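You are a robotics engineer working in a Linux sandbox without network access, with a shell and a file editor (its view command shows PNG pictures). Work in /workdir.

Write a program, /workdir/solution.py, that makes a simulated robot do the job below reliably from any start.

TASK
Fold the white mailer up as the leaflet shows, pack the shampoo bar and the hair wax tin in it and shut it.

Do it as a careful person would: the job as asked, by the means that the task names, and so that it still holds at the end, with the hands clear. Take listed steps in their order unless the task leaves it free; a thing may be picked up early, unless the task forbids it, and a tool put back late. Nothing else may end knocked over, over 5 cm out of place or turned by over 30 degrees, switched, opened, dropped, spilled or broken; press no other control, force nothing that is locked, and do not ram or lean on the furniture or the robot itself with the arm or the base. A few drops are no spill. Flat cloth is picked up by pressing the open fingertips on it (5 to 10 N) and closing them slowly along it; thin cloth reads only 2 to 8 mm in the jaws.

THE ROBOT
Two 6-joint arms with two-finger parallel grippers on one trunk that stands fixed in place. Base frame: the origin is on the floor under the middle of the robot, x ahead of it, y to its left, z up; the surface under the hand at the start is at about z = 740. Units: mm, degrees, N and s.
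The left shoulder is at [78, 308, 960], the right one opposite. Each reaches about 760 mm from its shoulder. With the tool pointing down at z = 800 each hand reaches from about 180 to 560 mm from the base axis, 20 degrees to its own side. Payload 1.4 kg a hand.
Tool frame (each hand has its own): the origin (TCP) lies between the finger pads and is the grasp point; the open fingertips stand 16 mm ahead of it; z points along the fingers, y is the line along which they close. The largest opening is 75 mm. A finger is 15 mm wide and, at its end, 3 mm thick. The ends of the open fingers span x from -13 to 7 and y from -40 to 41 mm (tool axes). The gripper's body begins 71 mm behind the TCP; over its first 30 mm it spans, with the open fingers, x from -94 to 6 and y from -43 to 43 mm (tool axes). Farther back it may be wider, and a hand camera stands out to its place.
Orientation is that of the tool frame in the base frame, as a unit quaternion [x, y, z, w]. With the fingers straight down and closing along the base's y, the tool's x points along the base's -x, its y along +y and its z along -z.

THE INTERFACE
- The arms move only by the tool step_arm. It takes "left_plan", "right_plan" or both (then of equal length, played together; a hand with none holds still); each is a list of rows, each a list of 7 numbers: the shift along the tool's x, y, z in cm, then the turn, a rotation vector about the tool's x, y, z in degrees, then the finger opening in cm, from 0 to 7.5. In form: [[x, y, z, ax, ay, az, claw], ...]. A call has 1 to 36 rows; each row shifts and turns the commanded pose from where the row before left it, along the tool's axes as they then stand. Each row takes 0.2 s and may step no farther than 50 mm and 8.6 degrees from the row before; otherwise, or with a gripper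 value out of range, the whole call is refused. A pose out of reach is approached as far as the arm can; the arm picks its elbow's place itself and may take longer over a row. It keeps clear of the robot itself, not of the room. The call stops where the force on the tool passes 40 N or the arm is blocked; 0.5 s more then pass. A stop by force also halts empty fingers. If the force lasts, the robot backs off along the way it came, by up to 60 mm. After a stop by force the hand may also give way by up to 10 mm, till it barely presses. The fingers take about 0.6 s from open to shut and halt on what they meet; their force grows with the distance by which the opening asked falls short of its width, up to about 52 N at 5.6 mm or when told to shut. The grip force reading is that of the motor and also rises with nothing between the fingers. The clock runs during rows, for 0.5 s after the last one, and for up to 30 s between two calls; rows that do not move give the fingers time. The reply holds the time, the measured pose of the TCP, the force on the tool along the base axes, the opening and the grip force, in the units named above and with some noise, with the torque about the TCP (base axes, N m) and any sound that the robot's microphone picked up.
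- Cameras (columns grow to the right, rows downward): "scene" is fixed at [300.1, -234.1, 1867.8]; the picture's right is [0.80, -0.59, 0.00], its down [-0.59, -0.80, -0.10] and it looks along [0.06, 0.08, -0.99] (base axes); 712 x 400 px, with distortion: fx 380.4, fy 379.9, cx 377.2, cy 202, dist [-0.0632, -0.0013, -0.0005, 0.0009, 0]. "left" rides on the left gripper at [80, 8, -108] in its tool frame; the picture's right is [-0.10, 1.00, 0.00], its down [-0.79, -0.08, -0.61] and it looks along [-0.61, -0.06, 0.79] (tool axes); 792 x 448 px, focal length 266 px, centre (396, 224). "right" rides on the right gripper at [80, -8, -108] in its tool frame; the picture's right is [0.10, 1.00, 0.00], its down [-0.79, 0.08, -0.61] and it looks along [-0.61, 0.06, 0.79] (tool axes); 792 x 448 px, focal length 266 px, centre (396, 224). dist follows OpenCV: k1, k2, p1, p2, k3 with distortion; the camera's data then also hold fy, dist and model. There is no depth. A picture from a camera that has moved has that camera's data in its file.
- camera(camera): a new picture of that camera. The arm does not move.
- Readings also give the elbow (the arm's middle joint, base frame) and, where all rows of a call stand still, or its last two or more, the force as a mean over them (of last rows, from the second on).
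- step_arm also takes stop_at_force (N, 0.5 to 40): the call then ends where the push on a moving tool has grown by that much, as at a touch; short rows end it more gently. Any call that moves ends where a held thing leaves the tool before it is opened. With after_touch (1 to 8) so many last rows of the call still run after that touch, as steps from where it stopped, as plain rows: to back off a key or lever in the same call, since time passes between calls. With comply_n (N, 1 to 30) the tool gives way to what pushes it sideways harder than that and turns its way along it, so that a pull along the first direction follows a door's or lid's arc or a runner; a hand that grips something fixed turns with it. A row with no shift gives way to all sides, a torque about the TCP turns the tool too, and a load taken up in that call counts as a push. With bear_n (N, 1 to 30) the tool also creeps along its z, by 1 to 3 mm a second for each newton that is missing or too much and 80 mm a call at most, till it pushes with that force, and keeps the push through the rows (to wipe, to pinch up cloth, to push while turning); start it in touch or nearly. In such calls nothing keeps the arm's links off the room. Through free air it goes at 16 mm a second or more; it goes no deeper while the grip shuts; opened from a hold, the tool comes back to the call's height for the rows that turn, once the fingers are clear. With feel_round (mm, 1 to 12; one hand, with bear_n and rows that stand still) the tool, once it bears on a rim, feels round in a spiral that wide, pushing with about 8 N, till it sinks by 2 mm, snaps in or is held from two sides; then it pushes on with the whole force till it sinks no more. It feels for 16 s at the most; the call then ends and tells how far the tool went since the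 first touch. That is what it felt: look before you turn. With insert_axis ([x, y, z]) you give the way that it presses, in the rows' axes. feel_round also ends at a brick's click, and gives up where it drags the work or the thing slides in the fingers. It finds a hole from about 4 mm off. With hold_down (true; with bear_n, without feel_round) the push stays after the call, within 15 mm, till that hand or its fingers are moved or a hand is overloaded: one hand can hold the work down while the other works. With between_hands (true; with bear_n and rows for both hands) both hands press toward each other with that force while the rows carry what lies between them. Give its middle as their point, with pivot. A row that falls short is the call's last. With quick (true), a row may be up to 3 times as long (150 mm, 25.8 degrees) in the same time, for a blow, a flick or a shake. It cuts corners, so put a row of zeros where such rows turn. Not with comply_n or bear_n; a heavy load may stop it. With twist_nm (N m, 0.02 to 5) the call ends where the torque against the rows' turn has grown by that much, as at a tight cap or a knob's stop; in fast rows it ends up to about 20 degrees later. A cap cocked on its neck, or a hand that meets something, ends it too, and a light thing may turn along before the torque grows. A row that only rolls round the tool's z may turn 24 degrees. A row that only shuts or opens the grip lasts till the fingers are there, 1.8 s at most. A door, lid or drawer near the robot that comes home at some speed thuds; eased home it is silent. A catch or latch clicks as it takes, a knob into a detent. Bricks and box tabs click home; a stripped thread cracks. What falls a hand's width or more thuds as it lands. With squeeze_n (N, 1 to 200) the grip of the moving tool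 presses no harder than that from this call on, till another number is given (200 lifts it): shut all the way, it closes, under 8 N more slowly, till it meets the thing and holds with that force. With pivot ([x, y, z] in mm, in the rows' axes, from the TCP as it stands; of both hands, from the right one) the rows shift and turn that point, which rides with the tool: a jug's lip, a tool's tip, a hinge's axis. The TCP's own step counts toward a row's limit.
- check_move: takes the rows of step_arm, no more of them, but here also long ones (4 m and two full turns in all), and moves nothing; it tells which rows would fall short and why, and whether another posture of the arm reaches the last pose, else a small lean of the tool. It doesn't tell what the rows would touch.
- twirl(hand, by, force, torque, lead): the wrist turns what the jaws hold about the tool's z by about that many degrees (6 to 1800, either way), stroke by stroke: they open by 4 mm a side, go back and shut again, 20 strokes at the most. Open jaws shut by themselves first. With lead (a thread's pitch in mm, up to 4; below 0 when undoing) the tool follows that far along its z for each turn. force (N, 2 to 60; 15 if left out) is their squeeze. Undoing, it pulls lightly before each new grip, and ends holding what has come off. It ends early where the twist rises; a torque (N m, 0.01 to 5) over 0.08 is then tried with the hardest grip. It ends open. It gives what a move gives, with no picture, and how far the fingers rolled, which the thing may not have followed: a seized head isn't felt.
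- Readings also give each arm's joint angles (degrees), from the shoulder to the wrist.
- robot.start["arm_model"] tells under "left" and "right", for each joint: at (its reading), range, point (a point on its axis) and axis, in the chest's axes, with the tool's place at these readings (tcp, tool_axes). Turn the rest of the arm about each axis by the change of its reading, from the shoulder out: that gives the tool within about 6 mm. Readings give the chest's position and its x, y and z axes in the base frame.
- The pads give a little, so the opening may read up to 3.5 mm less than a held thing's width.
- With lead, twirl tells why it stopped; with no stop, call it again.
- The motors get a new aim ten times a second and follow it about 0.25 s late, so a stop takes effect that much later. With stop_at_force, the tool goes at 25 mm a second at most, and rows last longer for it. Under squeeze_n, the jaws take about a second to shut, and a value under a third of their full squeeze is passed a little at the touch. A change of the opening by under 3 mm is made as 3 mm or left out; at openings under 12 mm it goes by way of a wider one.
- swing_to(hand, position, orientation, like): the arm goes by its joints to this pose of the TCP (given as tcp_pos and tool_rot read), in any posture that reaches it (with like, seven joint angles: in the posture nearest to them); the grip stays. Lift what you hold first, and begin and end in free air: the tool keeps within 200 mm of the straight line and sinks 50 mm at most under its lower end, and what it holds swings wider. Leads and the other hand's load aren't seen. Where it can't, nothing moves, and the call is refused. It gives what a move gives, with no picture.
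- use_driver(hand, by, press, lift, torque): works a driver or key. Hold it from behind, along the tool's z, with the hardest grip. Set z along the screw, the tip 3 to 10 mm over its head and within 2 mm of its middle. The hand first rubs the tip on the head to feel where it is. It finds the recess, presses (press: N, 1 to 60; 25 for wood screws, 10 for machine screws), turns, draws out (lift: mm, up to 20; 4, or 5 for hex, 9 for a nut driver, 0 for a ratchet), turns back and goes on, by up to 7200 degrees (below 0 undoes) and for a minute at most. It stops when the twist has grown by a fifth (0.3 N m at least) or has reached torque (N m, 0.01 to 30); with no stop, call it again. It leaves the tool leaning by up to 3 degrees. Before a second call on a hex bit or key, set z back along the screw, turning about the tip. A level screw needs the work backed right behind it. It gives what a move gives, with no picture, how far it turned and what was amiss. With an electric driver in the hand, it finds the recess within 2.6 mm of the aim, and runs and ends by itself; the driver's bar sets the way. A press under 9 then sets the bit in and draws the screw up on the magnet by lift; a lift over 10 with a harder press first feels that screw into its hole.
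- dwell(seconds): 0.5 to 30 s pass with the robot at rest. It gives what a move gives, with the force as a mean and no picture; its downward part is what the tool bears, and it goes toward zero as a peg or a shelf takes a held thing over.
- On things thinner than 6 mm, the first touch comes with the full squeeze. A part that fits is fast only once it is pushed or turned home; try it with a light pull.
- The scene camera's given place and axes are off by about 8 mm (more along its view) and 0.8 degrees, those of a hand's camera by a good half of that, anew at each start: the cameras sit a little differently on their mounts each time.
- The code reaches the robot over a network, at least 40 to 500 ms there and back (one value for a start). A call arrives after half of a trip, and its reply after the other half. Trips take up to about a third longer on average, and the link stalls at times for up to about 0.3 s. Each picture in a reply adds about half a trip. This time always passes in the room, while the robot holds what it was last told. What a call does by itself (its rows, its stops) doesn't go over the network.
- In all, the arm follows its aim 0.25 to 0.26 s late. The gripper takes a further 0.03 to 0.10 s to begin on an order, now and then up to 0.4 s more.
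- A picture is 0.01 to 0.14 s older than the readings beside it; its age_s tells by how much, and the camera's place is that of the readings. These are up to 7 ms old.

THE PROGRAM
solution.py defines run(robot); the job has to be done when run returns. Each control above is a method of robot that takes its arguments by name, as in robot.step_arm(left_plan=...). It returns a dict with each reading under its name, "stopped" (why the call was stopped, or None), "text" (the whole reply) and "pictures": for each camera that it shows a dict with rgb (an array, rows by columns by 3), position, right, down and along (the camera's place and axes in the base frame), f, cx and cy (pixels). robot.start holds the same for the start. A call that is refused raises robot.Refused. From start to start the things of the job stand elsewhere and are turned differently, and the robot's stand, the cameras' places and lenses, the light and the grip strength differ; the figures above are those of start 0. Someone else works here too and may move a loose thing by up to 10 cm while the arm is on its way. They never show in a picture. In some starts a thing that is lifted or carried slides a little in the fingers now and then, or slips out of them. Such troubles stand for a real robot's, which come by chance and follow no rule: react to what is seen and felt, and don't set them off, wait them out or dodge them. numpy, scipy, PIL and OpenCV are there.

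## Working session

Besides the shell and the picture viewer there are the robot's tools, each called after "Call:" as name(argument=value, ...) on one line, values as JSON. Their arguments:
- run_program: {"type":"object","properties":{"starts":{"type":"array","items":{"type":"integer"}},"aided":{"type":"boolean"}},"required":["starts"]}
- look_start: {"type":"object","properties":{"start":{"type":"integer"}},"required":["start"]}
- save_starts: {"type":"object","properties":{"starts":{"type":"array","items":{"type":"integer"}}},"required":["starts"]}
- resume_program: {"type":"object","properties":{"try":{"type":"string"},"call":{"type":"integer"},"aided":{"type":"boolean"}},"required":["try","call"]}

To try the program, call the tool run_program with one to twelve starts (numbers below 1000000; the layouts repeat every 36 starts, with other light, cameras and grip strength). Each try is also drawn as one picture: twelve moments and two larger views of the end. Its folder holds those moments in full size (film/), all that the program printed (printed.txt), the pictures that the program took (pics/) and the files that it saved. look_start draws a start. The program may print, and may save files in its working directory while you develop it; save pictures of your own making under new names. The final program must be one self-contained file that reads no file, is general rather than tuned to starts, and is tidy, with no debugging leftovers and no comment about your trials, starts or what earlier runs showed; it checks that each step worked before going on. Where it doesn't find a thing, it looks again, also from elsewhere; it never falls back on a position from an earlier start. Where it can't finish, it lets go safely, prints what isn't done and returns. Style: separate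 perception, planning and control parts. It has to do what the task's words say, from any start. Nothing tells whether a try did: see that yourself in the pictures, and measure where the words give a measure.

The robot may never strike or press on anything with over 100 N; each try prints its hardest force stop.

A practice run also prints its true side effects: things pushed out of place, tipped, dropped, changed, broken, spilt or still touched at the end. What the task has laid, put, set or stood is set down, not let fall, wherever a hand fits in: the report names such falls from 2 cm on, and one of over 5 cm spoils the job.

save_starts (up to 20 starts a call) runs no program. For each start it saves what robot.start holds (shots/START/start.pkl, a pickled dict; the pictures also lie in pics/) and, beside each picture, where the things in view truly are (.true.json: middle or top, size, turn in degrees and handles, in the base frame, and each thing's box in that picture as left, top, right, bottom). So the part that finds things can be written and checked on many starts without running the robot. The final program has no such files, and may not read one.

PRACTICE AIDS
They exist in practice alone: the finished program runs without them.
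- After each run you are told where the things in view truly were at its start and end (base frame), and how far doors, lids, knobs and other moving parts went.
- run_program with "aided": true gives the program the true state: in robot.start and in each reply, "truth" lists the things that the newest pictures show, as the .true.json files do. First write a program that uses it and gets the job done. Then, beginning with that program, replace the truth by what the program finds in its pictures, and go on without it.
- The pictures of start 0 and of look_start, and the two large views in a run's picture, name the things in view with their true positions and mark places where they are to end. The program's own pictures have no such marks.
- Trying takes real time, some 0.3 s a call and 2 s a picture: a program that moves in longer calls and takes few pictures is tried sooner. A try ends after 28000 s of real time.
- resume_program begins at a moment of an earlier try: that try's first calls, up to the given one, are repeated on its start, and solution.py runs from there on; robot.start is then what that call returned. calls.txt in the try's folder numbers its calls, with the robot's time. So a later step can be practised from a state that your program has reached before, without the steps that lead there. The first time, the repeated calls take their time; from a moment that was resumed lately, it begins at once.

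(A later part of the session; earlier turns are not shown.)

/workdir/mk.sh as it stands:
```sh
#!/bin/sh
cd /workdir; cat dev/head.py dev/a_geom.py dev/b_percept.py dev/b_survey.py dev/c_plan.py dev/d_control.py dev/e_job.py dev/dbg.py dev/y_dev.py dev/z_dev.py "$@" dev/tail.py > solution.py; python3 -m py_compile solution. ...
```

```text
truly, at the start (base frame, mm): white mailer middle [377.0, -125.0, 741.0], turned -122.0 degrees; shampoo bar middle [313.0, 245.0, 750.0], turned -110.0 degrees; white mailer inside top [381.0, -127.0, 743.0], turned -122.0 degrees; hair wax tin middle [385.0, -490.0, 749.0], turned 175.0 degrees; white mailer right wall top middle [300.0, -251.0, 741.0], turned to -0.0 degrees (shut 90.0, open 0.0); white mailer right inner wall middle [282.0, -279.0, 741.0], turned to -0.0 degrees (shut 90.0, open 0.0); white mailer right outer wall middle [317.0, -222.0, 741.0], turned to -0.0 degrees (shut 90.0, open 0.0); white mailer left front ear middle [362.0, 5.0, 741.0], turned to -0.0 degrees (shut 90.0, open 0.0); white mailer right back ear middle [392.0, -254.0, 741.0], turned to 0.0 degrees (shut 90.0, open 0.0); white mailer right front ear middle [255.0, -170.0, 741.0], turned to -0.0 degrees (shut 90.0, open 0.0); white mailer front wall middle [308.0, -82.0, 741.0], turned to 0.0 degrees (shut 90.0, open 0.0); white mailer left outer wall middle [437.0, -28.0, 741.0], turned to -0.0 degrees (shut 90.0, open 0.0); white mailer right lid wing middle [466.0, -290.0, 741.0], turned to 0.0 degrees (shut 90.0, open 0.0); white mailer back wall middle [447.0, -168.0, 741.0], turned to -0.0 degrees (shut 90.0, open 0.0); white mailer left wall top middle [455.0, 1.0, 741.0], turned to -0.0 degrees (shut 90.0, open 0.0); white mailer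 left inner wall middle [472.0, 29.0, 741.0], turned to -0.0 degrees (shut 90.0, open 0.0)
truly, at the end (base frame, mm): white mailer left wall top middle [411.0, 82.0, 802.0], turned to 93.9 degrees (shut 90.0, open 0.0); white mailer left outer wall middle [411.0, 85.0, 772.0], turned to 89.6 degrees (shut 90.0, open 0.0); white mailer right wall top middle [413.0, -78.0, 802.0], turned to 94.1 degrees (shut 90.0, open 0.0); white mailer left inner wall middle [411.0, 78.0, 772.0], turned to 85.4 degrees (shut 90.0, open 0.0); white mailer left lid wing middle [412.0, 74.0, 778.0], turned to 89.0 degrees (shut 90.0, open 0.0); white mailer right outer wall middle [413.0, -82.0, 772.0], turned to 89.6 degrees (shut 90.0, open 0.0); white mailer right inner wall middle [413.0, -75.0, 772.0], turned to 85.2 degrees (shut 90.0, open 0.0); white mailer right lid wing middle [414.0, -71.0, 778.0], turned to 89.0 degrees (shut 90.0, open 0.0); white mailer lid middle [413.0, 2.0, 800.0], turned to 91.5 degrees (shut 90.0, open 0.0); white mailer front wall middle [360.0, 1.0, 772.0], turned to 89.3 degrees (shut 90.0, open 0.0); white mailer back wall middle [463.0, 3.0, 772.0], turned to 91.1 degrees (shut 90.0, open 0.0)
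truly, parts that move: white mailer right wall top turns from 90 (shut) to 0 (open) degrees: -0 at the start, -0 to 98.9 on the way, 94.1 at the end; white mailer right inner wall turns from 90 (shut) to 0 (open) degrees: -0 at the start, -0 to 108.2 on the way, 85.2 at the end; white mailer right outer wall turns from 90 (shut) to 0 (open) degrees: -0 at the start, -0 to 90.4 on the way, 89.6 at the end; white mailer left front ear turns from 90 (shut) to 0 (open) degrees: -0 at the start, -27.2 to 163.7 on the way, 89.4 at the end; white mailer right back ear turns from 90 (shut) to 0 (open) degrees: 0 at the start, -25.3 to 172 on the way, 89.9 at the end; white mailer right front ear turns from 90 (shut) to 0 (open) degrees: -0 at the start, -27.2 to 166.2 on the way, 89.9 at the end; white mailer front wall turns from 90 (shut) to 0 (open) degrees: 0 at the start, 0 to 146.2 on the way, 89.3 at the end; white mailer left outer wall turns from 90 (shut) to 0 (open) degrees: -0 at the start, -0 to 90.5 on the way, 89.6 at the end
Trouble when trying to raise the front wall: the front wall does not stand.
The mailer is folded, packed and shut.

start 205: the program ran to its end; ended at 1171 s after 553 calls; force stops 0; side effects: none; picture: runs/098_start205/film.png
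truly, at the start (base frame, mm): white mailer middle [420.0, -5.0, 741.0], turned 30.0 degrees; shampoo bar middle [601.0, 261.0, 750.0], turned -72.0 degrees; white mailer inside top [418.0, -1.0, 743.0], turned 30.0 degrees; hair wax tin middle [477.0, -329.0, 749.0], turned 31.0 degrees; white mailer tuck flap middle [300.0, 202.0, 741.0], turned to -0.0 degrees (shut 90.0, open 0.0); white mailer right lid wing middle [420.0, 183.0, 741.0], turned to 0.0 degrees (shut 90.0, open 0.0); white mailer lid middle [338.0, 136.0, 741.0], turned to -0.0 degrees (shut 90.0, open 0.0)
truly, at the end (base frame, mm): white mailer left wall top middle [414.0, 75.0, 802.0], turned to 93.9 degrees (shut 90.0, open 0.0); white mailer right wall top middle [414.0, -85.0, 802.0], turned to 93.9 degrees (shut 90.0, open 0.0); white mailer left outer wall middle [414.0, 78.0, 772.0], turned to 89.6 degrees (shut 90.0, open 0.0); white mailer right outer wall middle [414.0, -89.0, 772.0], turned to 89.6 degrees (shut 90.0, open 0.0); white mailer left inner wall middle [414.0, 71.0, 772.0], turned to 85.4 degrees (shut 90.0, open 0.0); white mailer right inner wall middle [414.0, -82.0, 772.0], turned to 85.4 degrees (shut 90.0, open 0.0); white mailer left lid wing middle [416.0, 67.0, 778.0], turned to 89.0 degrees (shut 90.0, open 0.0); white mailer right lid wing middle [415.0, -78.0, 778.0], turned to 89.0 degrees (shut 90.0, open 0.0); white mailer lid middle [415.0, -5.0, 800.0], turned to 91.5 degrees (shut 90.0, open 0.0); white mailer front wall middle [362.0, -5.0, 772.0], turned to 89.3 degrees (shut 90.0, open 0.0); white mailer back wall middle [465.0, -5.0, 772.0], turned to 91.1 degrees (shut 90.0, open 0.0)
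truly, parts that move: white mailer tuck flap turns from 90 (shut) to 0 (open) degrees: -0 at the start, -1.5 to 117.5 on the way, 88.1 at the end; white mailer right lid wing turns from 90 (shut) to 0 (open) degrees: 0 at the start, -1.8 to 146.6 on the way, 89 at the end; white mailer lid turns from 90 (shut) to 0 (open) degrees: -0 at the start, -22.3 to 91.5 on the way, 91.5 at the end; white mailer left front ear turns from 90 (shut) to 0 (open) degrees: -0 at the start, -12.8 to 166.4 on the way, 89.4 at the end; white mailer left inner wall turns from 90 (shut) to 0 (open) degrees: -0 at the start, -0 to 109.7 on the way, 85.4 at the end; white mailer right back ear turns from 90 (shut) to 0 (open) degrees: 0 at the start, -23.9 to 167.8 on the way, 90.2 at the end; white mailer left lid wing turns from 90 (shut) to 0 (open) degrees: 0 at the start, 0 to 146.5 on the way, 89 at the end; white mailer left wall top turns from 90 (shut) to 0 (open) degrees: -0 at the start, -0 to 98.2 on the way, 93.9 at the end
The mailer is folded, packed and shut.

start 206: the program ran to its end; ended at 1053 s after 587 calls; force stops 1, the hardest at 40 N; side effects: none; picture: runs/098_start206/film.png
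truly, at the start (base frame, mm): white mailer middle [343.0, -45.0, 741.0], turned -167.0 degrees; shampoo bar middle [443.0, 338.0, 750.0], turned 104.0 degrees; white mailer inside top [344.0, -49.0, 743.0], turned -167.0 degrees; hair wax tin middle [366.0, -389.0, 749.0], turned 51.0 degrees; white mailer right back ear middle [260.0, -146.0, 741.0], turned to 0.0 degrees (shut 90.0, open 0.0); white mailer back wall middle [361.0, -125.0, 741.0], turned to -0.0 degrees (shut 90.0, open 0.0); white mailer front wall middle [325.0, 35.0, 741.0], turned to 0.0 degrees (shut 90.0, open 0.0); white mailer right lid wing middle [286.0, -224.0, 741.0], turned to 0.0 degrees (shut 90.0, open 0.0); white mailer lid middle [378.0, -203.0, 741.0], turned to -0.0 degrees (shut 90.0, open 0.0); white mailer right outer wall middle [232.0, -69.0, 741.0], turned to -0.0 degrees (shut 90.0, open 0.0); white mailer left front ear middle [425.0, 56.0, 741.0], turned to -0.0 degrees (shut 90.0, open 0.0); white mailer right front ear middle [225.0, 12.0, 741.0], turned to -0.0 degrees (shut 90.0, open 0.0); white mailer right wall top middle [199.0, -77.0, 741.0], turned to -0.0 degrees (shut 90.0, open 0.0); white mailer right inner wall middle [166.0, -84.0, 741.0], turned to -0.0 degrees (shut 90.0, open 0.0); white mailer tuck flap middle [395.0, -278.0, 741.0], turned to -0.0 degrees (shut 90.0, open 0.0); white mailer left back ear middle [460.0, -101.0, 741.0], turned to 0.0 degrees (shut 90.0, open 0.0)
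truly, at the end (base frame, mm): white mailer right wall top middle [411.0, -93.0, 802.0], turned to 94.9 degrees (shut 90.0, open 0.0); white mailer right outer wall middle [410.0, -96.0, 772.0], turned to 89.6 degrees (shut 90.0, open 0.0); white mailer right inner wall middle [411.0, -89.0, 772.0], turned to 84.4 degrees (shut 90.0, open 0.0); white mailer right lid wing middle [412.0, -85.0, 778.0], turned to 89.0 degrees (shut 90.0, open 0.0); white mailer left wall top middle [413.0, 68.0, 802.0], turned to 93.8 degrees (shut 90.0, open 0.0); white mailer left outer wall middle [413.0, 71.0, 772.0], turned to 89.6 degrees (shut 90.0, open 0.0); white mailer left inner wall middle [413.0, 64.0, 772.0], turned to 85.5 degrees (shut 90.0, open 0.0); white mailer left lid wing middle [415.0, 60.0, 778.0], turned to 89.0 degrees (shut 90.0, open 0.0); white mailer lid middle [412.0, -12.0, 800.0], turned to 91.5 degrees (shut 90.0, open 0.0); white mailer front wall middle [360.0, -11.0, 772.0], turned to 89.3 degrees (shut 90.0, open 0.0); white mailer back wall middle [463.0, -13.0, 772.0], turned to 91.1 degrees (shut 90.0, open 0.0)
truly, parts that move: white mailer right back ear turns from 90 (shut) to 0 (open) degrees: 0 at the start, -17.2 to 170.5 on the way, 90 at the end; white mailer back wall turns from 90 (shut) to 0 (open) degrees: -0 at the start, -0 to 142.6 on the way, 91.1 at the end; white mailer front wall turns from 90 (shut) to 0 (open) degrees: 0 at the start, 0 to 143.2 on the way, 89.3 at the end; white mailer right lid wing turns from 90 (shut) to 0 (open) degrees: 0 at the start, 0 to 145.4 on the way, 89 at the end; white mailer lid turns from 90 (shut) to 0 (open) degrees: -0 at the start, -22.8 to 91.5 on the way, 91.5 at the end; white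 mailer right outer wall turns from 90 (shut) to 0 (open) degrees: -0 at the start, -0 to 90.4 on the way, 89.6 at the end; white mailer left front ear turns from 90 (shut) to 0 (open) degrees: -0 at the start, -18.9 to 165 on the way, 89.4 at the end; white mailer right front ear turns from 90 (shut) to 0 (open) degrees: -0 at the start, -18.9 to 166.4 on the way, 89.4 at the end
Trouble when trying to make room on the right: stopped in row 3 (right hand): the held thing left the tool; the commanded pose is now the measured one.
The mailer is folded, packed and shut.

start 207: the program ran to its end; ended at 1166 s after 545 calls; force stops 0; side effects: none; picture: runs/098_start207/film.png
truly, at the start (base frame, mm): white mailer middle [559.0, -45.0, 741.0], turned 83.0 degrees; shampoo bar middle [530.0, 269.0, 750.0], turned -105.0 degrees; white mailer inside top [555.0, -45.0, 743.0], turned 83.0 degrees; hair wax tin middle [461.0, -325.0, 749.0], turned 76.0 degrees
truly, at the end (base frame, mm): white mailer right wall top middle [409.0, -86.0, 802.0], turned to 93.9 degrees (shut 90.0, open 0.0); white mailer left wall top middle [408.0, 74.0, 802.0], turned to 93.9 degrees (shut 90.0, open 0.0); white mailer right outer wall middle [409.0, -89.0, 772.0], turned to 89.6 degrees (shut 90.0, open 0.0); white mailer left outer wall middle [408.0, 78.0, 772.0], turned to 89.6 degrees (shut 90.0, open 0.0); white mailer right inner wall middle [409.0, -82.0, 772.0], turned to 85.4 degrees (shut 90.0, open 0.0); white mailer left inner wall middle [408.0, 70.0, 772.0], turned to 85.4 degrees (shut 90.0, open 0.0); white mailer right lid wing middle [410.0, -78.0, 778.0], turned to 89.0 degrees (shut 90.0, open 0.0); white mailer left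 lid wing middle [410.0, 66.0, 778.0], turned to 89.0 degrees (shut 90.0, open 0.0); white mailer lid middle [409.0, -6.0, 800.0], turned to 91.5 degrees (shut 90.0, open 0.0); white mailer front wall middle [357.0, -6.0, 772.0], turned to 89.3 degrees (shut 90.0, open 0.0); white mailer tuck flap middle [360.0, -6.0, 771.0], turned to 88.1 degrees (shut 90.0, open 0.0); white mailer back wall middle [459.0, -6.0, 772.0], turned to 91.1 degrees (shut 90.0, open 0.0)
truly, parts that move: white mailer left lid wing turns from 90 (shut) to 0 (open) degrees: 0 at the start, 0 to 147.8 on the way, 89 at the end; white mailer left inner wall turns from 90 (shut) to 0 (open) degrees: -0 at the start, -0 to 110.5 on the way, 85.4 at the end; white mailer left back ear turns from 90 (shut) to 0 (open) degrees: 0 at the start, -24.7 to 159.7 on the way, 89.4 at the end; white mailer left wall top turns from 90 (shut) to 0 (open) degrees: -0 at the start, -0 to 98.3 on the way, 93.9 at the end; white mailer left outer wall turns from 90 (shut) to 0 (open) degrees: -0 at the start, -0 to 90.5 on the way, 89.6 at the end; white mailer right lid wing turns from 90 (shut) to 0 (open) degrees: 0 at the start, -1 to 149 on the way, 89 at the end; white mailer right back ear turns from 90 (shut) to 0 (open) degrees: 0 at the start, -24.7 to 165.1 on the way, 90.8 at the end; white mailer lid turns from 90 (shut) to 0 (open) degrees: -0 at the start, -20.7 to 91.5 on the way, 91.5 at the end
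The mailer is folded, packed and shut.

start 208: the program ran to its end; ended at 1022 s after 571 calls; force stops 1, the hardest at 40 N; side effects: none; picture: runs/098_start208/film.png
truly, at the start (base frame, mm): white mailer middle [467.0, -164.0, 741.0], turned -137.0 degrees; shampoo bar middle [556.0, 131.0, 750.0], turned -52.0 degrees; white mailer inside top [470.0, -167.0, 743.0], turned -137.0 degrees; hair wax tin middle [411.0, -398.0, 749.0], turned -79.0 degrees; white mailer right inner wall middle [335.0, -288.0, 741.0], turned to -0.0 degrees (shut 90.0, open 0.0); white mailer right wall top middle [359.0, -265.0, 741.0], turned to -0.0 degrees (shut 90.0, open 0.0); white mailer right outer wall middle [384.0, -242.0, 741.0], turned to -0.0 degrees (shut 90.0, open 0.0); white mailer right back ear middle [447.0, -293.0, 741.0], turned to 0.0 degrees (shut 90.0, open 0.0); white mailer right lid wing middle [509.0, -347.0, 741.0], turned to 0.0 degrees (shut 90.0, open 0.0); white mailer right front ear middle [337.0, -176.0, 741.0], turned to -0.0 degrees (shut 90.0, open 0.0); white mailer back wall middle [523.0, -224.0, 741.0], turned to -0.0 degrees (shut 90.0, open 0.0); white mailer lid middle [578.0, -283.0, 741.0], turned to -0.0 degrees (shut 90.0, open 0.0); white mailer front wall middle [411.0, -105.0, 741.0], turned to 0.0 degrees (shut 90.0, open 0.0); white mailer tuck flap middle [630.0, -339.0, 741.0], turned to -0.0 degrees (shut 90.0, open 0.0); white mailer left back ear middle [597.0, -153.0, 741.0], turned to 0.0 degrees (shut 90.0, open 0.0); white mailer left lid wing middle [647.0, -218.0, 741.0], turned to 0.0 degrees (shut 90.0, open 0.0)
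truly, at the end (base frame, mm): white mailer left wall top middle [411.0, 79.0, 802.0], turned to 93.9 degrees (shut 90.0, open 0.0); white mailer right wall top middle [410.0, -82.0, 802.0], turned to 93.9 degrees (shut 90.0, open 0.0); white mailer left outer wall middle [411.0, 82.0, 772.0], turned to 89.6 degrees (shut 90.0, open 0.0); white mailer right outer wall middle [410.0, -85.0, 772.0], turned to 89.6 degrees (shut 90.0, open 0.0); white mailer left inner wall middle [411.0, 75.0, 772.0], turned to 85.4 degrees (shut 90.0, open 0.0); white mailer left lid wing middle [412.0, 71.0, 778.0], turned to 89.0 degrees (shut 90.0, open 0.0); white mailer right inner wall middle [410.0, -78.0, 772.0], turned to 85.4 degrees (shut 90.0, open 0.0); white mailer right lid wing middle [412.0, -74.0, 778.0], turned to 89.0 degrees (shut 90.0, open 0.0); white mailer lid middle [411.0, -2.0, 800.0], turned to 91.5 degrees (shut 90.0, open 0.0); white mailer front wall middle [359.0, -1.0, 772.0], turned to 89.3 degrees (shut 90.0, open 0.0); white mailer back wall middle [461.0, -2.0, 772.0], turned to 91.1 degrees (shut 90.0, open 0.0)
truly, parts that move: white mailer right inner wall turns from 90 (shut) to 0 (open) degrees: -0 at the start, -0 to 109.4 on the way, 85.4 at the end; white mailer right wall top turns from 90 (shut) to 0 (open) degrees: -0 at the start, -0 to 98.9 on the way, 93.9 at the end; white mailer right outer wall turns from 90 (shut) to 0 (open) degrees: -0 at the start, -0 to 90.5 on the way, 89.6 at the end; white mailer right back ear turns from 90 (shut) to 0 (open) degrees: 0 at the start, -25.3 to 166.7 on the way, 89.6 at the end; white mailer right lid wing turns from 90 (shut) to 0 (open) degrees: 0 at the start, 0 to 145.9 on the way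, 89 at the end; white mailer right front ear turns from 90 (shut) to 0 (open) degrees: -0 at the start, -10 to 168 on the way, 89.7 at the end; white mailer back wall turns from 90 (shut) to 0 (open) degrees: -0 at the start, -0 to 145.5 on the way, 91.1 at the end; white mailer lid turns from 90 (shut) to 0 (open) degrees: -0 at the start, -22.7 to 91.5 on the way, 91.5 at the end
The mailer is folded, packed and shut.

start 209: the program ran to its end; ended at 1111 s after 555 calls; force stops 0; side effects: none; picture: runs/098_start209/film.png
truly, at the start (base frame, mm): white mailer middle [451.0, -109.0, 741.0], turned 39.0 degrees; shampoo bar middle [628.0, 161.0, 750.0], turned -59.0 degrees; white mailer inside top [448.0, -106.0, 743.0], turned 39.0 degrees; hair wax tin middle [495.0, -358.0, 749.0], turned -105.0 degrees; white mailer left inner wall middle [311.0, -223.0, 741.0], turned to -0.0 degrees (shut 90.0, open 0.0); white mailer left front ear middle [422.0, -236.0, 741.0], turned to -0.0 degrees (shut 90.0, open 0.0); white mailer left wall top middle [336.0, -202.0, 741.0], turned to -0.0 degrees (shut 90.0, open 0.0); white mailer right lid wing middle [421.0, 77.0, 741.0], turned to 0.0 degrees (shut 90.0, open 0.0); white mailer tuck flap middle [299.0, 76.0, 741.0], turned to -0.0 degrees (shut 90.0, open 0.0)
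truly, at the end (base frame, mm): white mailer right wall top middle [411.0, -81.0, 802.0], turned to 94.1 degrees (shut 90.0, open 0.0); white mailer left wall top middle [411.0, 79.0, 802.0], turned to 93.8 degrees (shut 90.0, open 0.0); white mailer right outer wall middle [411.0, -85.0, 772.0], turned to 89.6 degrees (shut 90.0, open 0.0); white mailer right inner wall middle [411.0, -78.0, 772.0], turned to 85.2 degrees (shut 90.0, open 0.0); white mailer left outer wall middle [411.0, 82.0, 772.0], turned to 89.6 degrees (shut 90.0, open 0.0); white mailer right lid wing middle [413.0, -74.0, 778.0], turned to 89.0 degrees (shut 90.0, open 0.0); white mailer left inner wall middle [411.0, 75.0, 772.0], turned to 85.5 degrees (shut 90.0, open 0.0); white mailer left lid wing middle [413.0, 71.0, 778.0], turned to 89.0 degrees (shut 90.0, open 0.0); white mailer lid middle [412.0, -1.0, 800.0], turned to 91.4 degrees (shut 90.0, open 0.0); white mailer front wall middle [359.0, -1.0, 772.0], turned to 89.3 degrees (shut 90.0, open 0.0); white mailer back wall middle [462.0, -1.0, 772.0], turned to 91.1 degrees (shut 90.0, open 0.0)
truly, parts that move: white mailer left inner wall turns from 90 (shut) to 0 (open) degrees: -0 at the start, -0.1 to 114 on the way, 85.5 at the end; white mailer left front ear turns from 90 (shut) to 0 (open) degrees: -0 at the start, -11.4 to 164.5 on the way, 89.4 at the end; white mailer left wall top turns from 90 (shut) to 0 (open) degrees: -0 at the start, -0.1 to 97.9 on the way, 93.8 at the end; white mailer right lid wing turns from 90 (shut) to 0 (open) degrees: 0 at the start, -1.6 to 148 on the way, 89 at the end; white mailer tuck flap turns from 90 (shut) to 0 (open) degrees: -0 at the start, -1.4 to 123.7 on the way,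 88.1 at the end; white mailer left outer wall turns from 90 (shut) to 0 (open) degrees: -0 at the start, -0 to 90.5 on the way, 89.6 at the end; white mailer left back ear turns from 90 (shut) to 0 (open) degrees: 0 at the start, -24.1 to 165.6 on the way, 89.4 at the end; white mailer front wall turns from 90 (shut) to 0 (open) degrees: 0 at the start, 0 to 140.3 on the way, 89.3 at the end
The mailer is folded, packed and shut.
```

```bash
cd /workdir && cat tmp/seq.py | head -30; sed -n '205,298p' runs/098_start203/calls.txt | cut -c1-170 | paste -sd'|' | cut -c1-5000; ls runs/098_start203/pics | grep png | tail -48 | paste -sd' '
```

```text
import sys,glob,re
for run in sys.argv[1:]:
    pics={int(f.split('/')[-1].split('_')[0]):f.split('_')[-1][0].upper() for f in glob.glob(f'runs/{run}/pics/*.png')}
    L=[l.split() for l in open(f'runs/{run}/calls.txt')]
    out=[];t=0
    for l in L:
        n,tt,k=int(l[0]),float(l[1]),l[3]
        if k=='camera': out.append(f'{pics.get(n,"?")}{n}')
        elif k=='dwell': out.append(f'w{tt-t:.0f}')
        else: out.append('.')
        t=tt
    s=' '.join(out); s=re.sub(r'(\. )+',lambda m:f'[{len(m.group(0))//2}] ',s)
    print(run,s,'\n')
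205 320.5 s camera|206 320.6 s camera|207 325.6 s step_arm|208 326.1 s camera|209 327.1 s step_arm|210 328.5 s step_arm|211 330.1 s step_arm|212 335.6 s step_arm|213 337.3 s step_arm|214 338.9 s step_arm|215 341.9 s step_arm|216 341.9 s camera|217 342.0 s camera|218 342.2 s camera|219 348.9 s step_arm|220 349.0 s camera|221 350.0 s step_arm|222 351.2 s step_arm|223 352.2 s step_arm|224 353.1 s step_arm|225 354.1 s step_arm|226 356.6 s step_arm|227 361.5 s step_arm|228 361.5 s camera|229 361.6 s camera|230 370.2 s step_arm|231 370.3 s camera|232 371.3 s step_arm|233 372.5 s step_arm|234 375.5 s step_arm|235 378.3 s step_arm|236 385.8 s dwell|237 388.0 s step_arm|238 389.6 s step_arm|239 389.6 s camera|240 389.7 s camera|241 399.2 s step_arm|242 400.4 s step_arm|243 402.0 s step_arm|244 403.7 s step_arm|245 406.1 s step_arm|246 407.9 s step_arm|247 409.1 s step_arm|248 412.9 s step_arm|249 414.0 s step_arm|250 415.4 s step_arm|251 417.3 s step_arm|252 419.5 s step_arm|253 421.5 s step_arm|254 422.6 s step_arm|255 422.7 s camera|256 422.8 s camera|257 422.9 s camera|258 450.3 s step_arm|259 451.2 s step_arm|260 452.4 s step_arm|261 453.3 s step_arm|262 454.3 s step_arm|263 455.2 s step_arm|264 456.4 s step_arm|265 457.4 s step_arm|266 457.4 s camera|267 457.6 s camera|268 457.7 s camera|269 484.6 s step_arm|270 485.6 s step_arm|271 486.7 s step_arm|272 487.7 s step_arm|273 488.6 s step_arm|274 489.6 s step_arm|275 490.8 s step_arm|276 491.7 s step_arm|277 491.8 s camera|278 491.9 s camera|279 492.0 s camera|280 516.4 s step_arm|281 517.4 s step_arm|282 518.5 s step_arm|283 519.5 s step_arm|284 520.4 s step_arm|285 521.4 s step_arm|286 522.5 s step_arm|287 523.5 s step_arm|288 523.5 s camera|289 523.6 s camera|290 523.7 s camera|291 553.5 s step_arm|292 554.4 s step_arm|293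 555.6 s step_arm|294 556.5 s step_arm|295 557.5 s step_arm|296 558.5 s step_arm|297 559.6 s step_arm|298 560.6 s step_arm
134_left.png 137_left.png 139_left.png 142_right.png 145_right.png 147_right.png 150_right.png 155_left.png 162_left.png 166_left.png 185_left.png 186_scene.png 190_scene.png 191_left.png 192_right.png 196_right.png 206_right.png 207_scene.png 209_left.png 210_scene.png 213_right.png 226_right.png 227_scene.png 232_scene.png 233_left.png 234_right.png 236_left.png 245_scene.png 246_left.png 247_right.png 249_right.png 258_left.png 259_scene.png 261_left.png 270_left.png 271_scene.png 287_scene.png 288_left.png 289_right.png 299_scene.png 300_left.png 301_right.png 311_scene.png 312_left.png 313_right.png 323_scene.png 324_left.png 325_right.png
```

View /workdir/runs/098_start203/film.png

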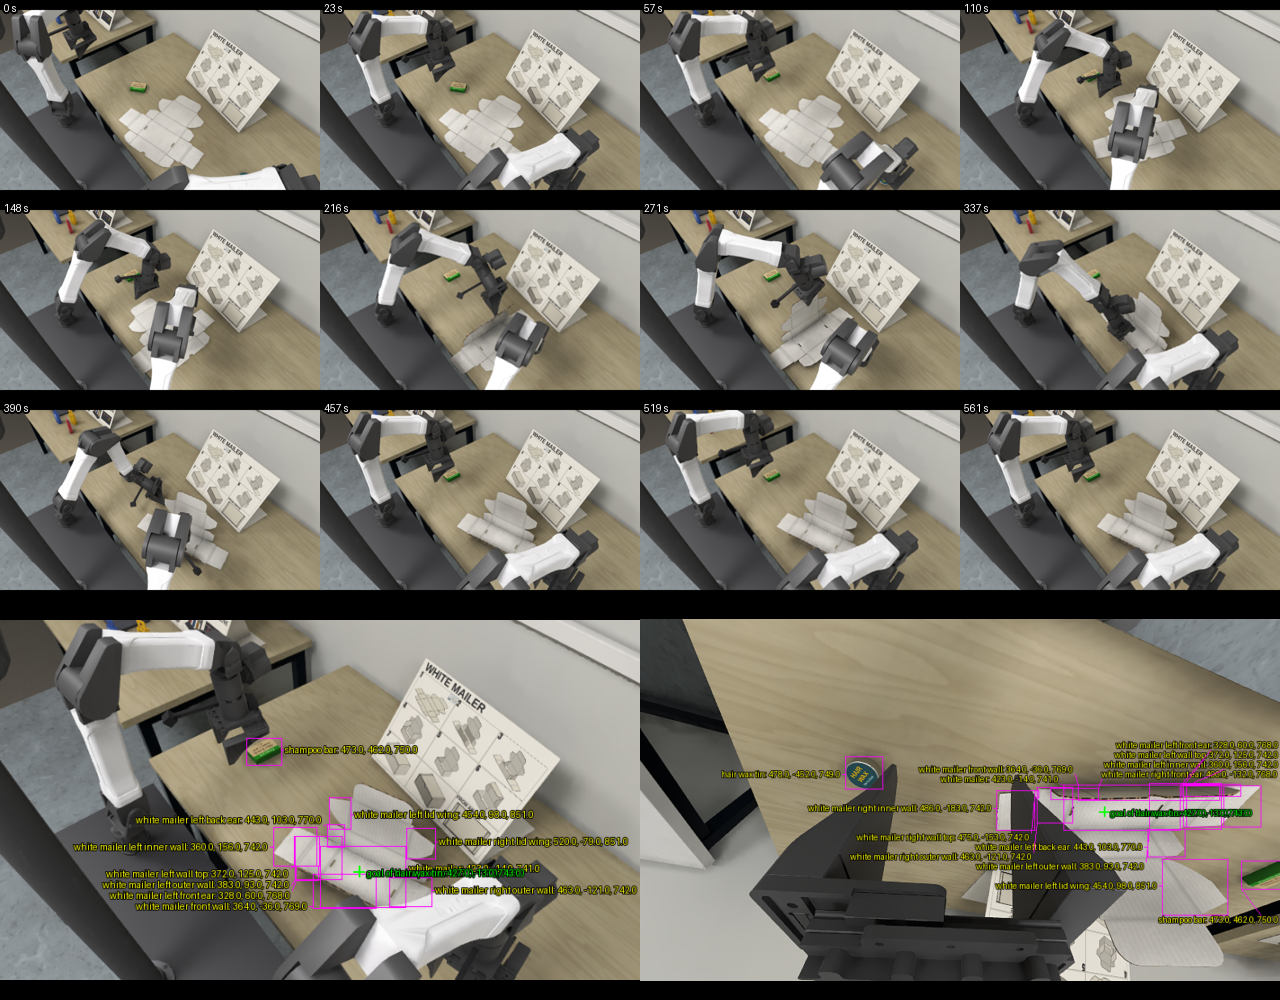

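```bash
cd /workdir && cat tmp/pv.py; python3 tmp/pv.py 098_start203 232 233 234 236 245 246 247 249 258 259 261 270
```

```text
import sys,cv2,numpy as np,glob
run=sys.argv[1]; ims=[]
for n in sys.argv[2:]:
    f=glob.glob(f'/workdir/runs/{run}/pics/{int(n):03d}_*.png')[0]
    im=cv2.imread(f)
    if 'scene' not in f: im=im[::-1,::-1].copy()
    im=cv2.resize(im,(792,448)); cv2.putText(im,f.split('/')[-1],(5,20),0,0.7,(0,0,255),2); ims.append(im)
while len(ims)%2: ims.append(np.zeros_like(ims[0]))
cv2.imwrite('/workdir/tmp/a.png',np.vstack([np.hstack(ims[i:i+2]) for i in range(0,len(ims),2)]))
```

View /workdir/tmp/a.png

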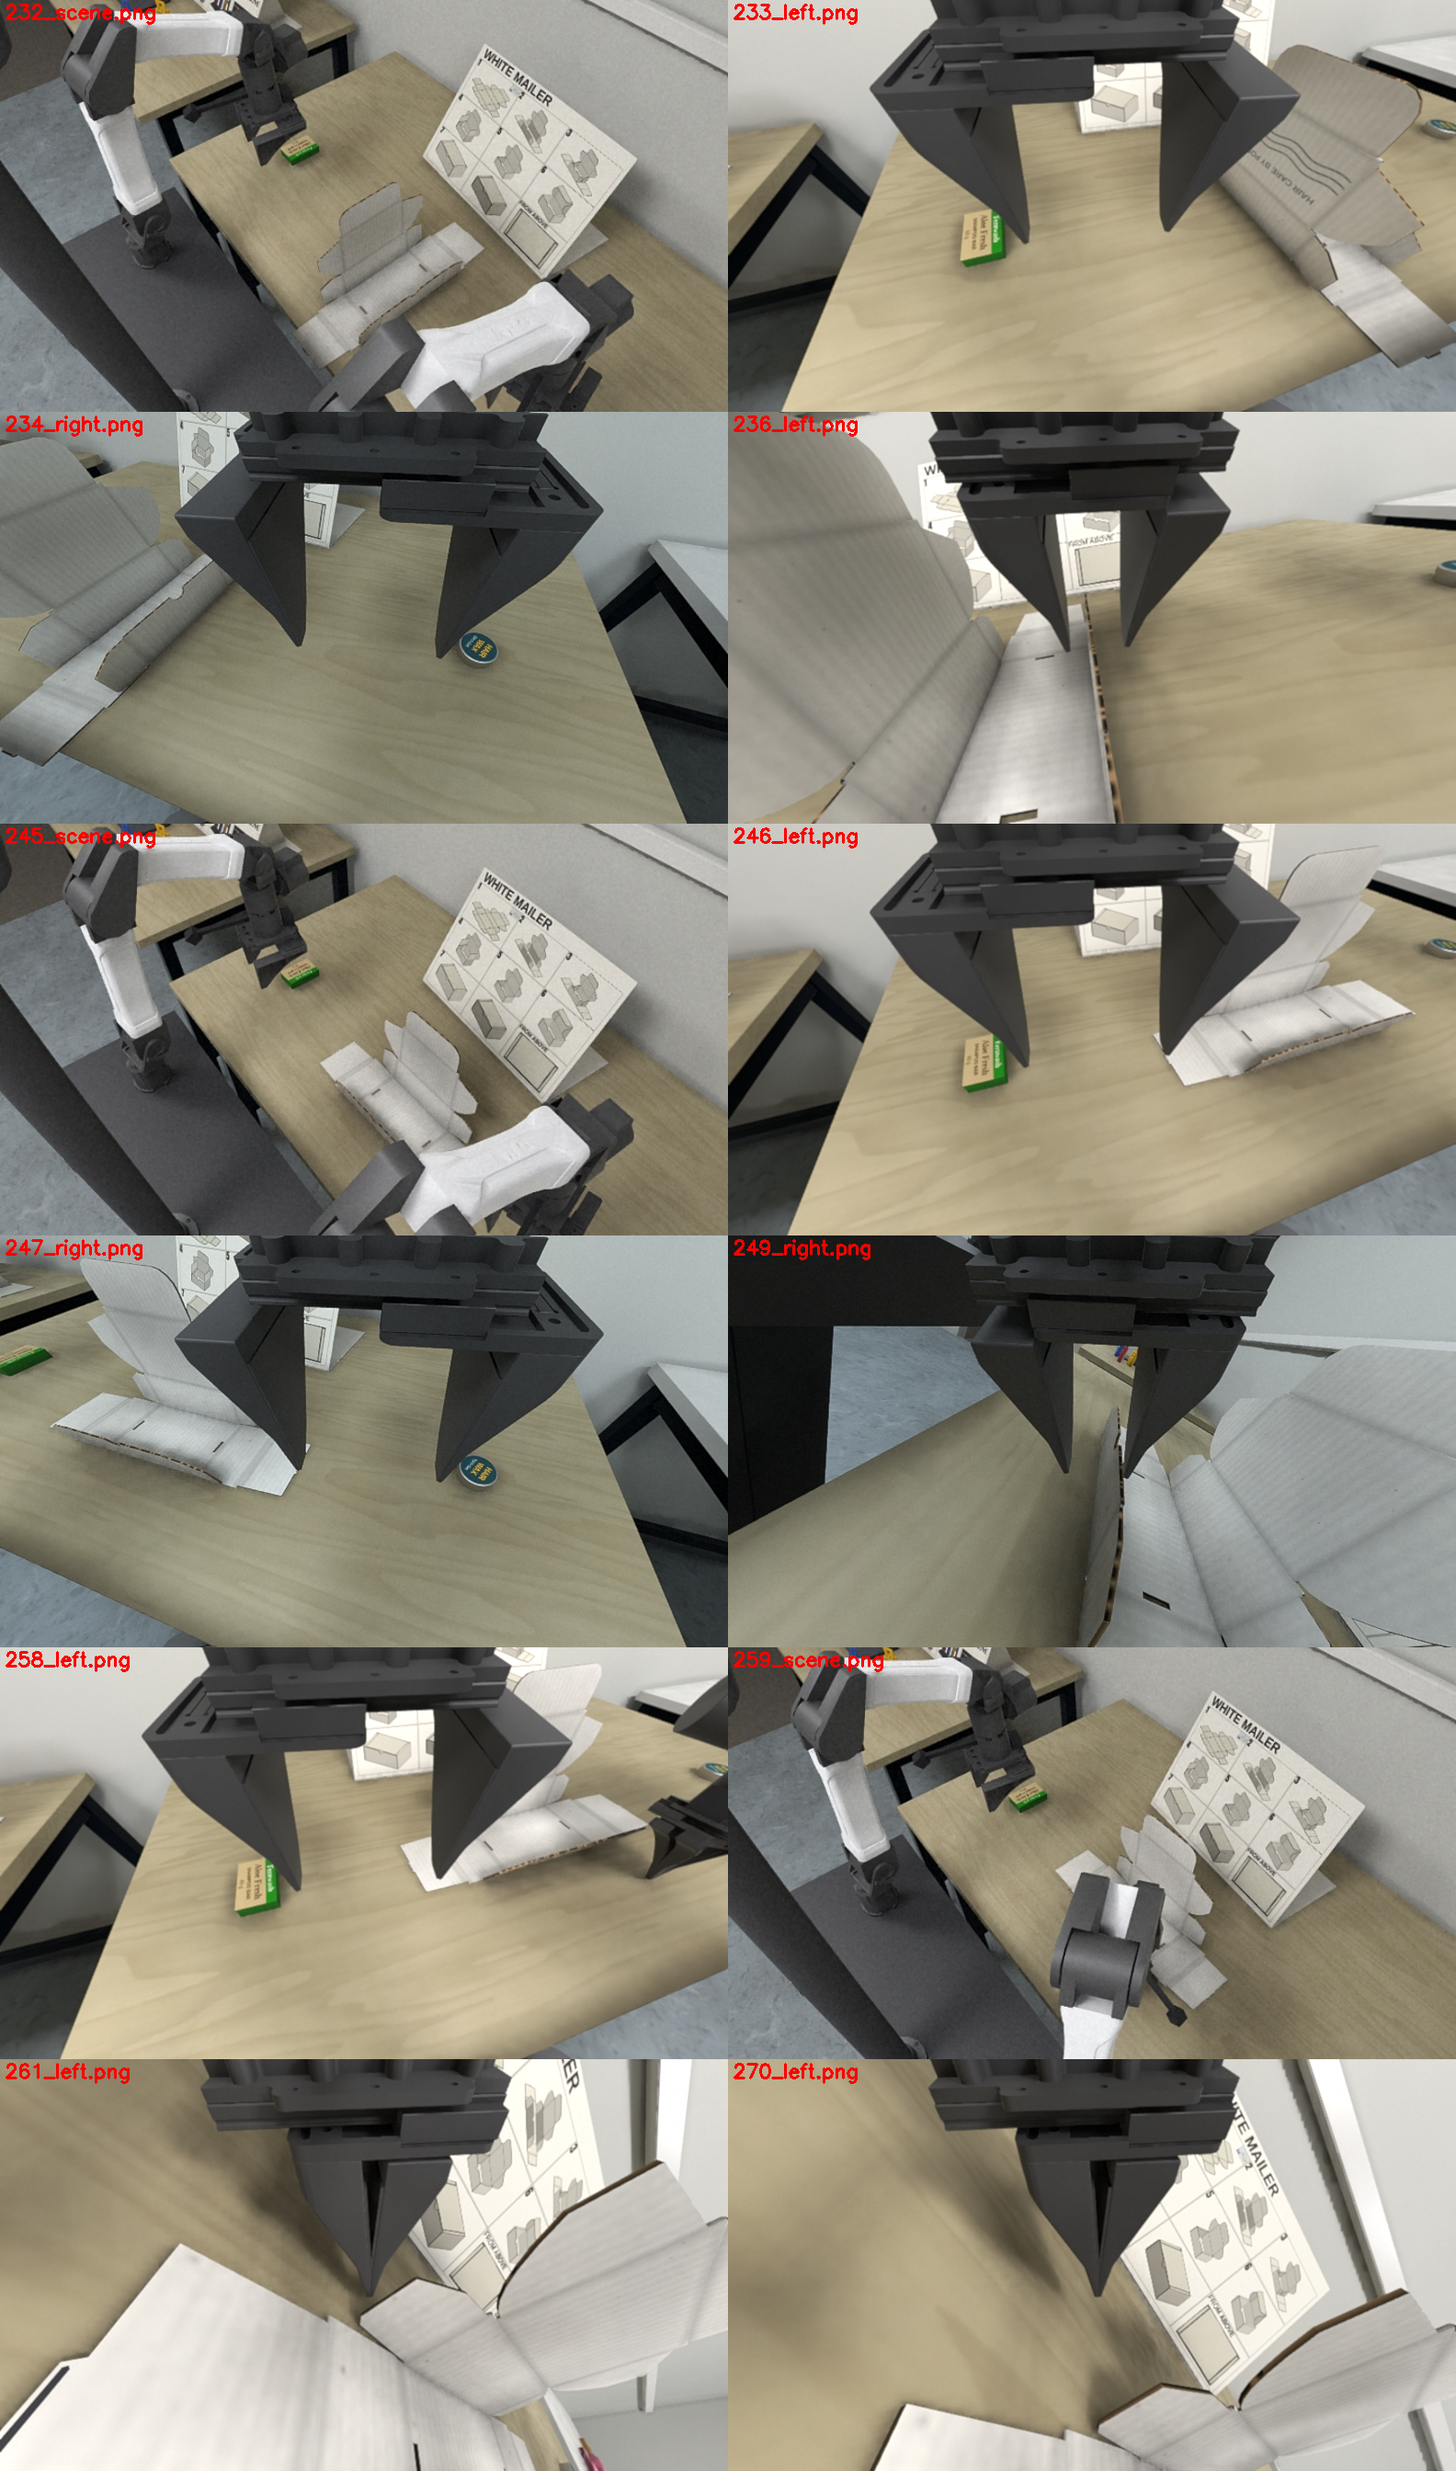

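```bash
cd /workdir && ./mk.sh && echo '{"troubles": 1, "stop": "lean the lid back"}' > tmp/plan.json && cat runs/098_start203/pics/249_right.json | head -c 900; cat tmp/pc.py
```

```text
{"position": [308.2, -188.4, 868.3], "right": [-0.8854, -0.1086, -0.452], "down": [-0.4546, 0.4056, 0.793], "along": [0.0973, 0.9076, -0.4084], "f": 265.7, "cx": 396.0, "cy": 224.0, "age_s": 0.095}import sys,glob,cv2,numpy as np,json
# pc.py run:n,n,n ...  crops round the mailer, one row per run
rows=[]
for a in sys.argv[1:]:
    run,ns=a.split(':'); row=[]
    for n in ns.split(','):
        f=glob.glob('runs/%s/pics/%03d_*.png'%(run,int(n)))[0]
        c=json.load(open(f[:-4]+'.json')); im=cv2.imread(f)
        p=np.array([420,0,800])-np.array(c['position']); z=p@c['along']
        u,v=int(c['cx']+c['f']*(p@c['right'])/z),int(c['cy']+c['f']*(p@c['down'])/z)
        r=int(min(130*c['f']/z*(1.0 if 'scene' in f else 1.25),220))
        im=cv2.copyMakeBorder(im,300,300,300,300,0)[v+300-r:v+300+r,u+300-r:u+300+r]
        im=cv2.resize(im if 'scene' in f else im[::-1,::-1],(260,260),interpolation=cv2.INTER_CUBIC)
        cv2.putText(im,run[-3:]+' '+f.split('/')[-1][:-4],(4,16),0,0.5,(255,0,255),2); row.append(im)
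    rows.append(np.hstack(row))
w=max(r.shape[1] for r in rows)
cv2.imwrite('tmp/a.png',np.vstack([cv2.copyMakeBorder(r,0,0,0,w-r.shape[1],0) for r in rows]))
```

Call:
run_program(starts=[203], aided=true)

```text
start 203: the program ran to its end; ended at 530 s after 311 calls; force stops 0; side effects: none; picture: runs/099_start203/film.png
truly, at the start (base frame, mm): white mailer middle [356.0, 61.0, 741.0], turned -75.0 degrees; shampoo bar middle [451.0, 364.0, 750.0], turned 131.0 degrees; white mailer inside top [360.0, 62.0, 743.0], turned -75.0 degrees; hair wax tin middle [496.0, -317.0, 749.0], turned 152.0 degrees; white mailer left inner wall middle [311.0, 236.0, 741.0], turned to -0.0 degrees (shut 90.0, open 0.0); white mailer left wall top middle [319.0, 204.0, 741.0], turned to -0.0 degrees (shut 90.0, open 0.0); white mailer right inner wall middle [402.0, -114.0, 741.0], turned to -0.0 degrees (shut 90.0, open 0.0); white mailer left outer wall middle [328.0, 171.0, 741.0], turned to -0.0 degrees (shut 90.0, open 0.0); white mailer right wall top middle [393.0, -82.0, 741.0], turned to -0.0 degrees (shut 90.0, open 0.0); white mailer left front ear middle [253.0, 140.0, 741.0], turned to -0.0 degrees (shut 90.0, open 0.0)
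truly, at the end (base frame, mm): white mailer middle [484.0, 43.0, 794.0], turned -88.0 degrees; shampoo bar middle [473.0, 464.0, 750.0], turned -180.0 degrees; white mailer inside top [486.0, 43.0, 790.0], turned -88.0 degrees; hair wax tin middle [475.0, -451.0, 749.0], turned 153.0 degrees; white mailer right inner wall middle [491.0, -138.0, 799.0], turned to 1.1 degrees (shut 90.0, open 0.0); white mailer right wall top middle [489.0, -105.0, 798.0], turned to 1.0 degrees (shut 90.0, open 0.0); white mailer left outer wall middle [511.0, 127.0, 797.0], turned to 89.6 degrees (shut 90.0, open 0.0); white mailer right outer wall middle [487.0, -71.0, 797.0], turned to 0.5 degrees (shut 90.0, open 0.0); white mailer right front ear middle [506.0, -58.0, 853.0], turned to -1.1 degrees (shut 90.0, open 0.0); white mailer front wall middle [504.0, 45.0, 850.0], turned to 89.4 degrees (shut 90.0, open 0.0); white mailer left lid wing middle [597.0, 140.0, 768.0], turned to 0.7 degrees (shut 90.0, open 0.0); white mailer right back ear middle [525.0, -60.0, 748.0], turned to -7.7 degrees (shut 90.0, open 0.0); white mailer right lid wing middle [603.0, -49.0, 773.0], turned to -0.0 degrees (shut 90.0, open 0.0); white mailer lid middle [600.0, 46.0, 770.0], turned to 9.4 degrees (shut 90.0, open 0.0)
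truly, parts that move: white mailer left inner wall turns from 90 (shut) to 0 (open) degrees: -0 at the start, -0 to 112.2 on the way, 98.9 at the end; white mailer left wall top turns from 90 (shut) to 0 (open) degrees: -0 at the start, -0 to 98.4 on the way, 80.3 at the end; white mailer right inner wall turns from 90 (shut) to 0 (open) degrees: -0 at the start, -0 to 1.1 on the way, 1.1 at the end; white mailer left outer wall turns from 90 (shut) to 0 (open) degrees: -0 at the start, -0 to 90.4 on the way, 89.6 at the end; white mailer right wall top turns from 90 (shut) to 0 (open) degrees: -0 at the start, -0 to 2 on the way, 1 at the end; white mailer left front ear turns from 90 (shut) to 0 (open) degrees: -0 at the start, -14 to 161.8 on the way, 89.5 at the end; white mailer left back ear turns from 90 (shut) to 0 (open) degrees: 0 at the start, -23 to 153.5 on the way, 89.4 at the end; white mailer left lid wing turns from 90 (shut) to 0 (open) degrees: 0 at the start, 0 to 0.8 on the way, 0.7 at the end
Trouble when trying to fold the left wall: the mailer does not look as it should.
Trouble when trying to fold the left wall: the mailer does not look as it should.
```

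```bash
cd /workdir && sed -n '/==== .* turn the mailer/,$p' runs/099_start203/log.txt | cut -c1-190 | head -44
```

```text
==== 209 t316 turn the mailer
210 t322 face_front:1787 l[-39 -63 83] d[0 -1 3] F[-2 2 2] w30 | 
  G 211-211 face_front:1787 l 0.93/129 0.1s B[412 15 -1] err[9.3 -5.9 -0.7]  | 
212 t323 face_front:1787 l[-39 -61 81] d[-0 0 1] F[-1 0 0] w30 | 
213 t324 face_front:1788 l[-19 -55 39] d[1 1 -1] F[0 -1 1] w30 | 
214 t325 face_front:1788 l[-20 -56 39] d[0 1 -1] F[2 -3 -2] w30 | 
215 t328 face_front:1789 l[-20 -56 38] d[-0 0 -1] F[0 -0 -1] w3 | 
216 t334 face_front:1792 l[-53 4 40] d[1 -0 0] F[4 -4 -2] w3 | box[408 6 743 -89 1] front=80
217 t335 release:1419 l[-21 -56 40] d[0 2 0] F[0 0 -2] w30 | box[409 6 741 -90 0]
218 t337 release:1420 l[-48 -63 104] d[-1 1 0] F[0 -2 -3] w30 | 
219 t340 face_front:1796 l[-340 -83 179] d[1 2 -1] F[1 -3 -1] w75 | 
  G 220-222 face_front:1797 slr 0.95/501 0.3s B[416 -1 -90] err[7.3 -7.0 0.1]  | 
==== 222 t340 fold the left wall
223 t344 take_front:1807 r[63 -67 66] d[0 -1 -0] F[-0 1 2] w30 | 
  G 224-224 take_front:1807 r 0.77/136 0.1s B[414 -1 -90] err[5.4 -6.8 -0.5]  | 
225 t346 take_front:1807 r[63 -64 67] d[0 1 -0] F[-1 2 -0] w30 | 
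226 t347 take_front:1808 r[44 -57 33] d[-0 1 0] F[2 -2 1] w30 | 
227 t348 take_front:1809 r[43 -56 33] d[-1 2 1] F[3 -5 2] w2 | front=78
228 t352 take_front:1810 r[45 -52 32] d[1 -0 -1] F[2 -3 21] w3 | box[407 8 742 -89 0] front=89
  G 229-230 fold_side:1950 ls 0.94/503 0.2s B[414 0 -90] err[7.4 -7.7 -0.9]  | 
231 t356 fold_ear:1821 l[-127 73 14] d[-1 1 2] F[-1 -2 1] w0 | 
  G 232-232 fold_ear:1821 l 0.77/151 0.1s B[415 0 -90] err[7.9 -7.7 -0.9]  | 
233 t357 fold_ear:1821 l[-126 72 13] d[-1 0 1] F[-1 -2 1] w0 | 
234 t358 fold_ear:1822 l[-105 73 7] d[-0 1 -0] F[0 0 1] w0 | 
235 t361 fold_ear:1823 l[-93 29 14] d[-1 1 -0] F[-3 4 -4] w0 | beL=65 back=85
236 t364 bend:1424 l[-58 43 14] d[-2 3 1] F[-2 -3 2] w0 | beL=153 back=62
238 t374 fold_ear:1826 l[-78 28 16] d[-0 3 1] F[1 -2 -1] w0 | beL=100 back=65
239 t375 fold_ear:1828 l[-138 27 26] d[0 2 0] F[1 2 -1] w0 | beL=91
  G 240-241 fold_ear:1829 ls 0.81/471 0.2s B[415 -0 -90] err[8.4 -8.1 -0.9]  | 
242 t380 fold_ear:1821 l[-128 -67 22] d[-0 1 -0] F[-1 0 1] w0 | 
  G 243-243 fold_ear:1821 l 0.81/153 0.1s B[414 -0 -91] err[7.0 -8.0 -1.5]  | 
244 t381 fold_ear:1821 l[-127 -66 22] d[0 1 -0] F[-1 -1 0] w0 | 
245 t382 fold_ear:1822 l[-109 -68 17] d[-1 -0 -0] F[-0 -3 -2] w0 | feL=2
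246 t385 fold_ear:1823 l[-90 -28 20] d[2 -1 2] F[-2 -3 2] w0 | feL=78
247 t388 bend:1424 l[-56 -39 18] d[-0 -1 1] F[-0 8 -4] w0 | feL=161
249 t398 fold_ear:1826 l[-79 -22 19] d[-1 1 0] F[0 3 -2] w0 | feL=107
250 t400 fold_ear:1828 l[-139 -23 29] d[-1 1 0] F[1 0 -1] w0 | feL=96
  G 251-252 fold_ear:1829 ls 0.91/393 0.2s B[416 -0 -90] err[8.5 -8.4 -0.9] feL=91/96 | 
253 t405 line_up_ears:1848 l[-72 12 13] d[-0 -0 -0] F[-1 -3 1] w50 | 
254 t408 line_up_ears:1849 l[-80 12 14] d[-0 0 1] F[4 3 -1] w4 | feL=91
255 t410 release:1419 l[-80 11 13] d[-0 -1 -0] F[1 1 -1] w30 | 
256 t412 release:1420 l[-79 -14 88] d[1 2 -0] F[-1 1 -1] w30 | 
  G 257-258 line_up_ears:1852 ls 0.91/356 0.2s B[416 1 -90] err[8.8 -7.4 -1.0]  | 
259 t419 nudge_back:1840 l[-100 68 98] d[0 -1 1] F[0 -5 0] w0 | back=86
```

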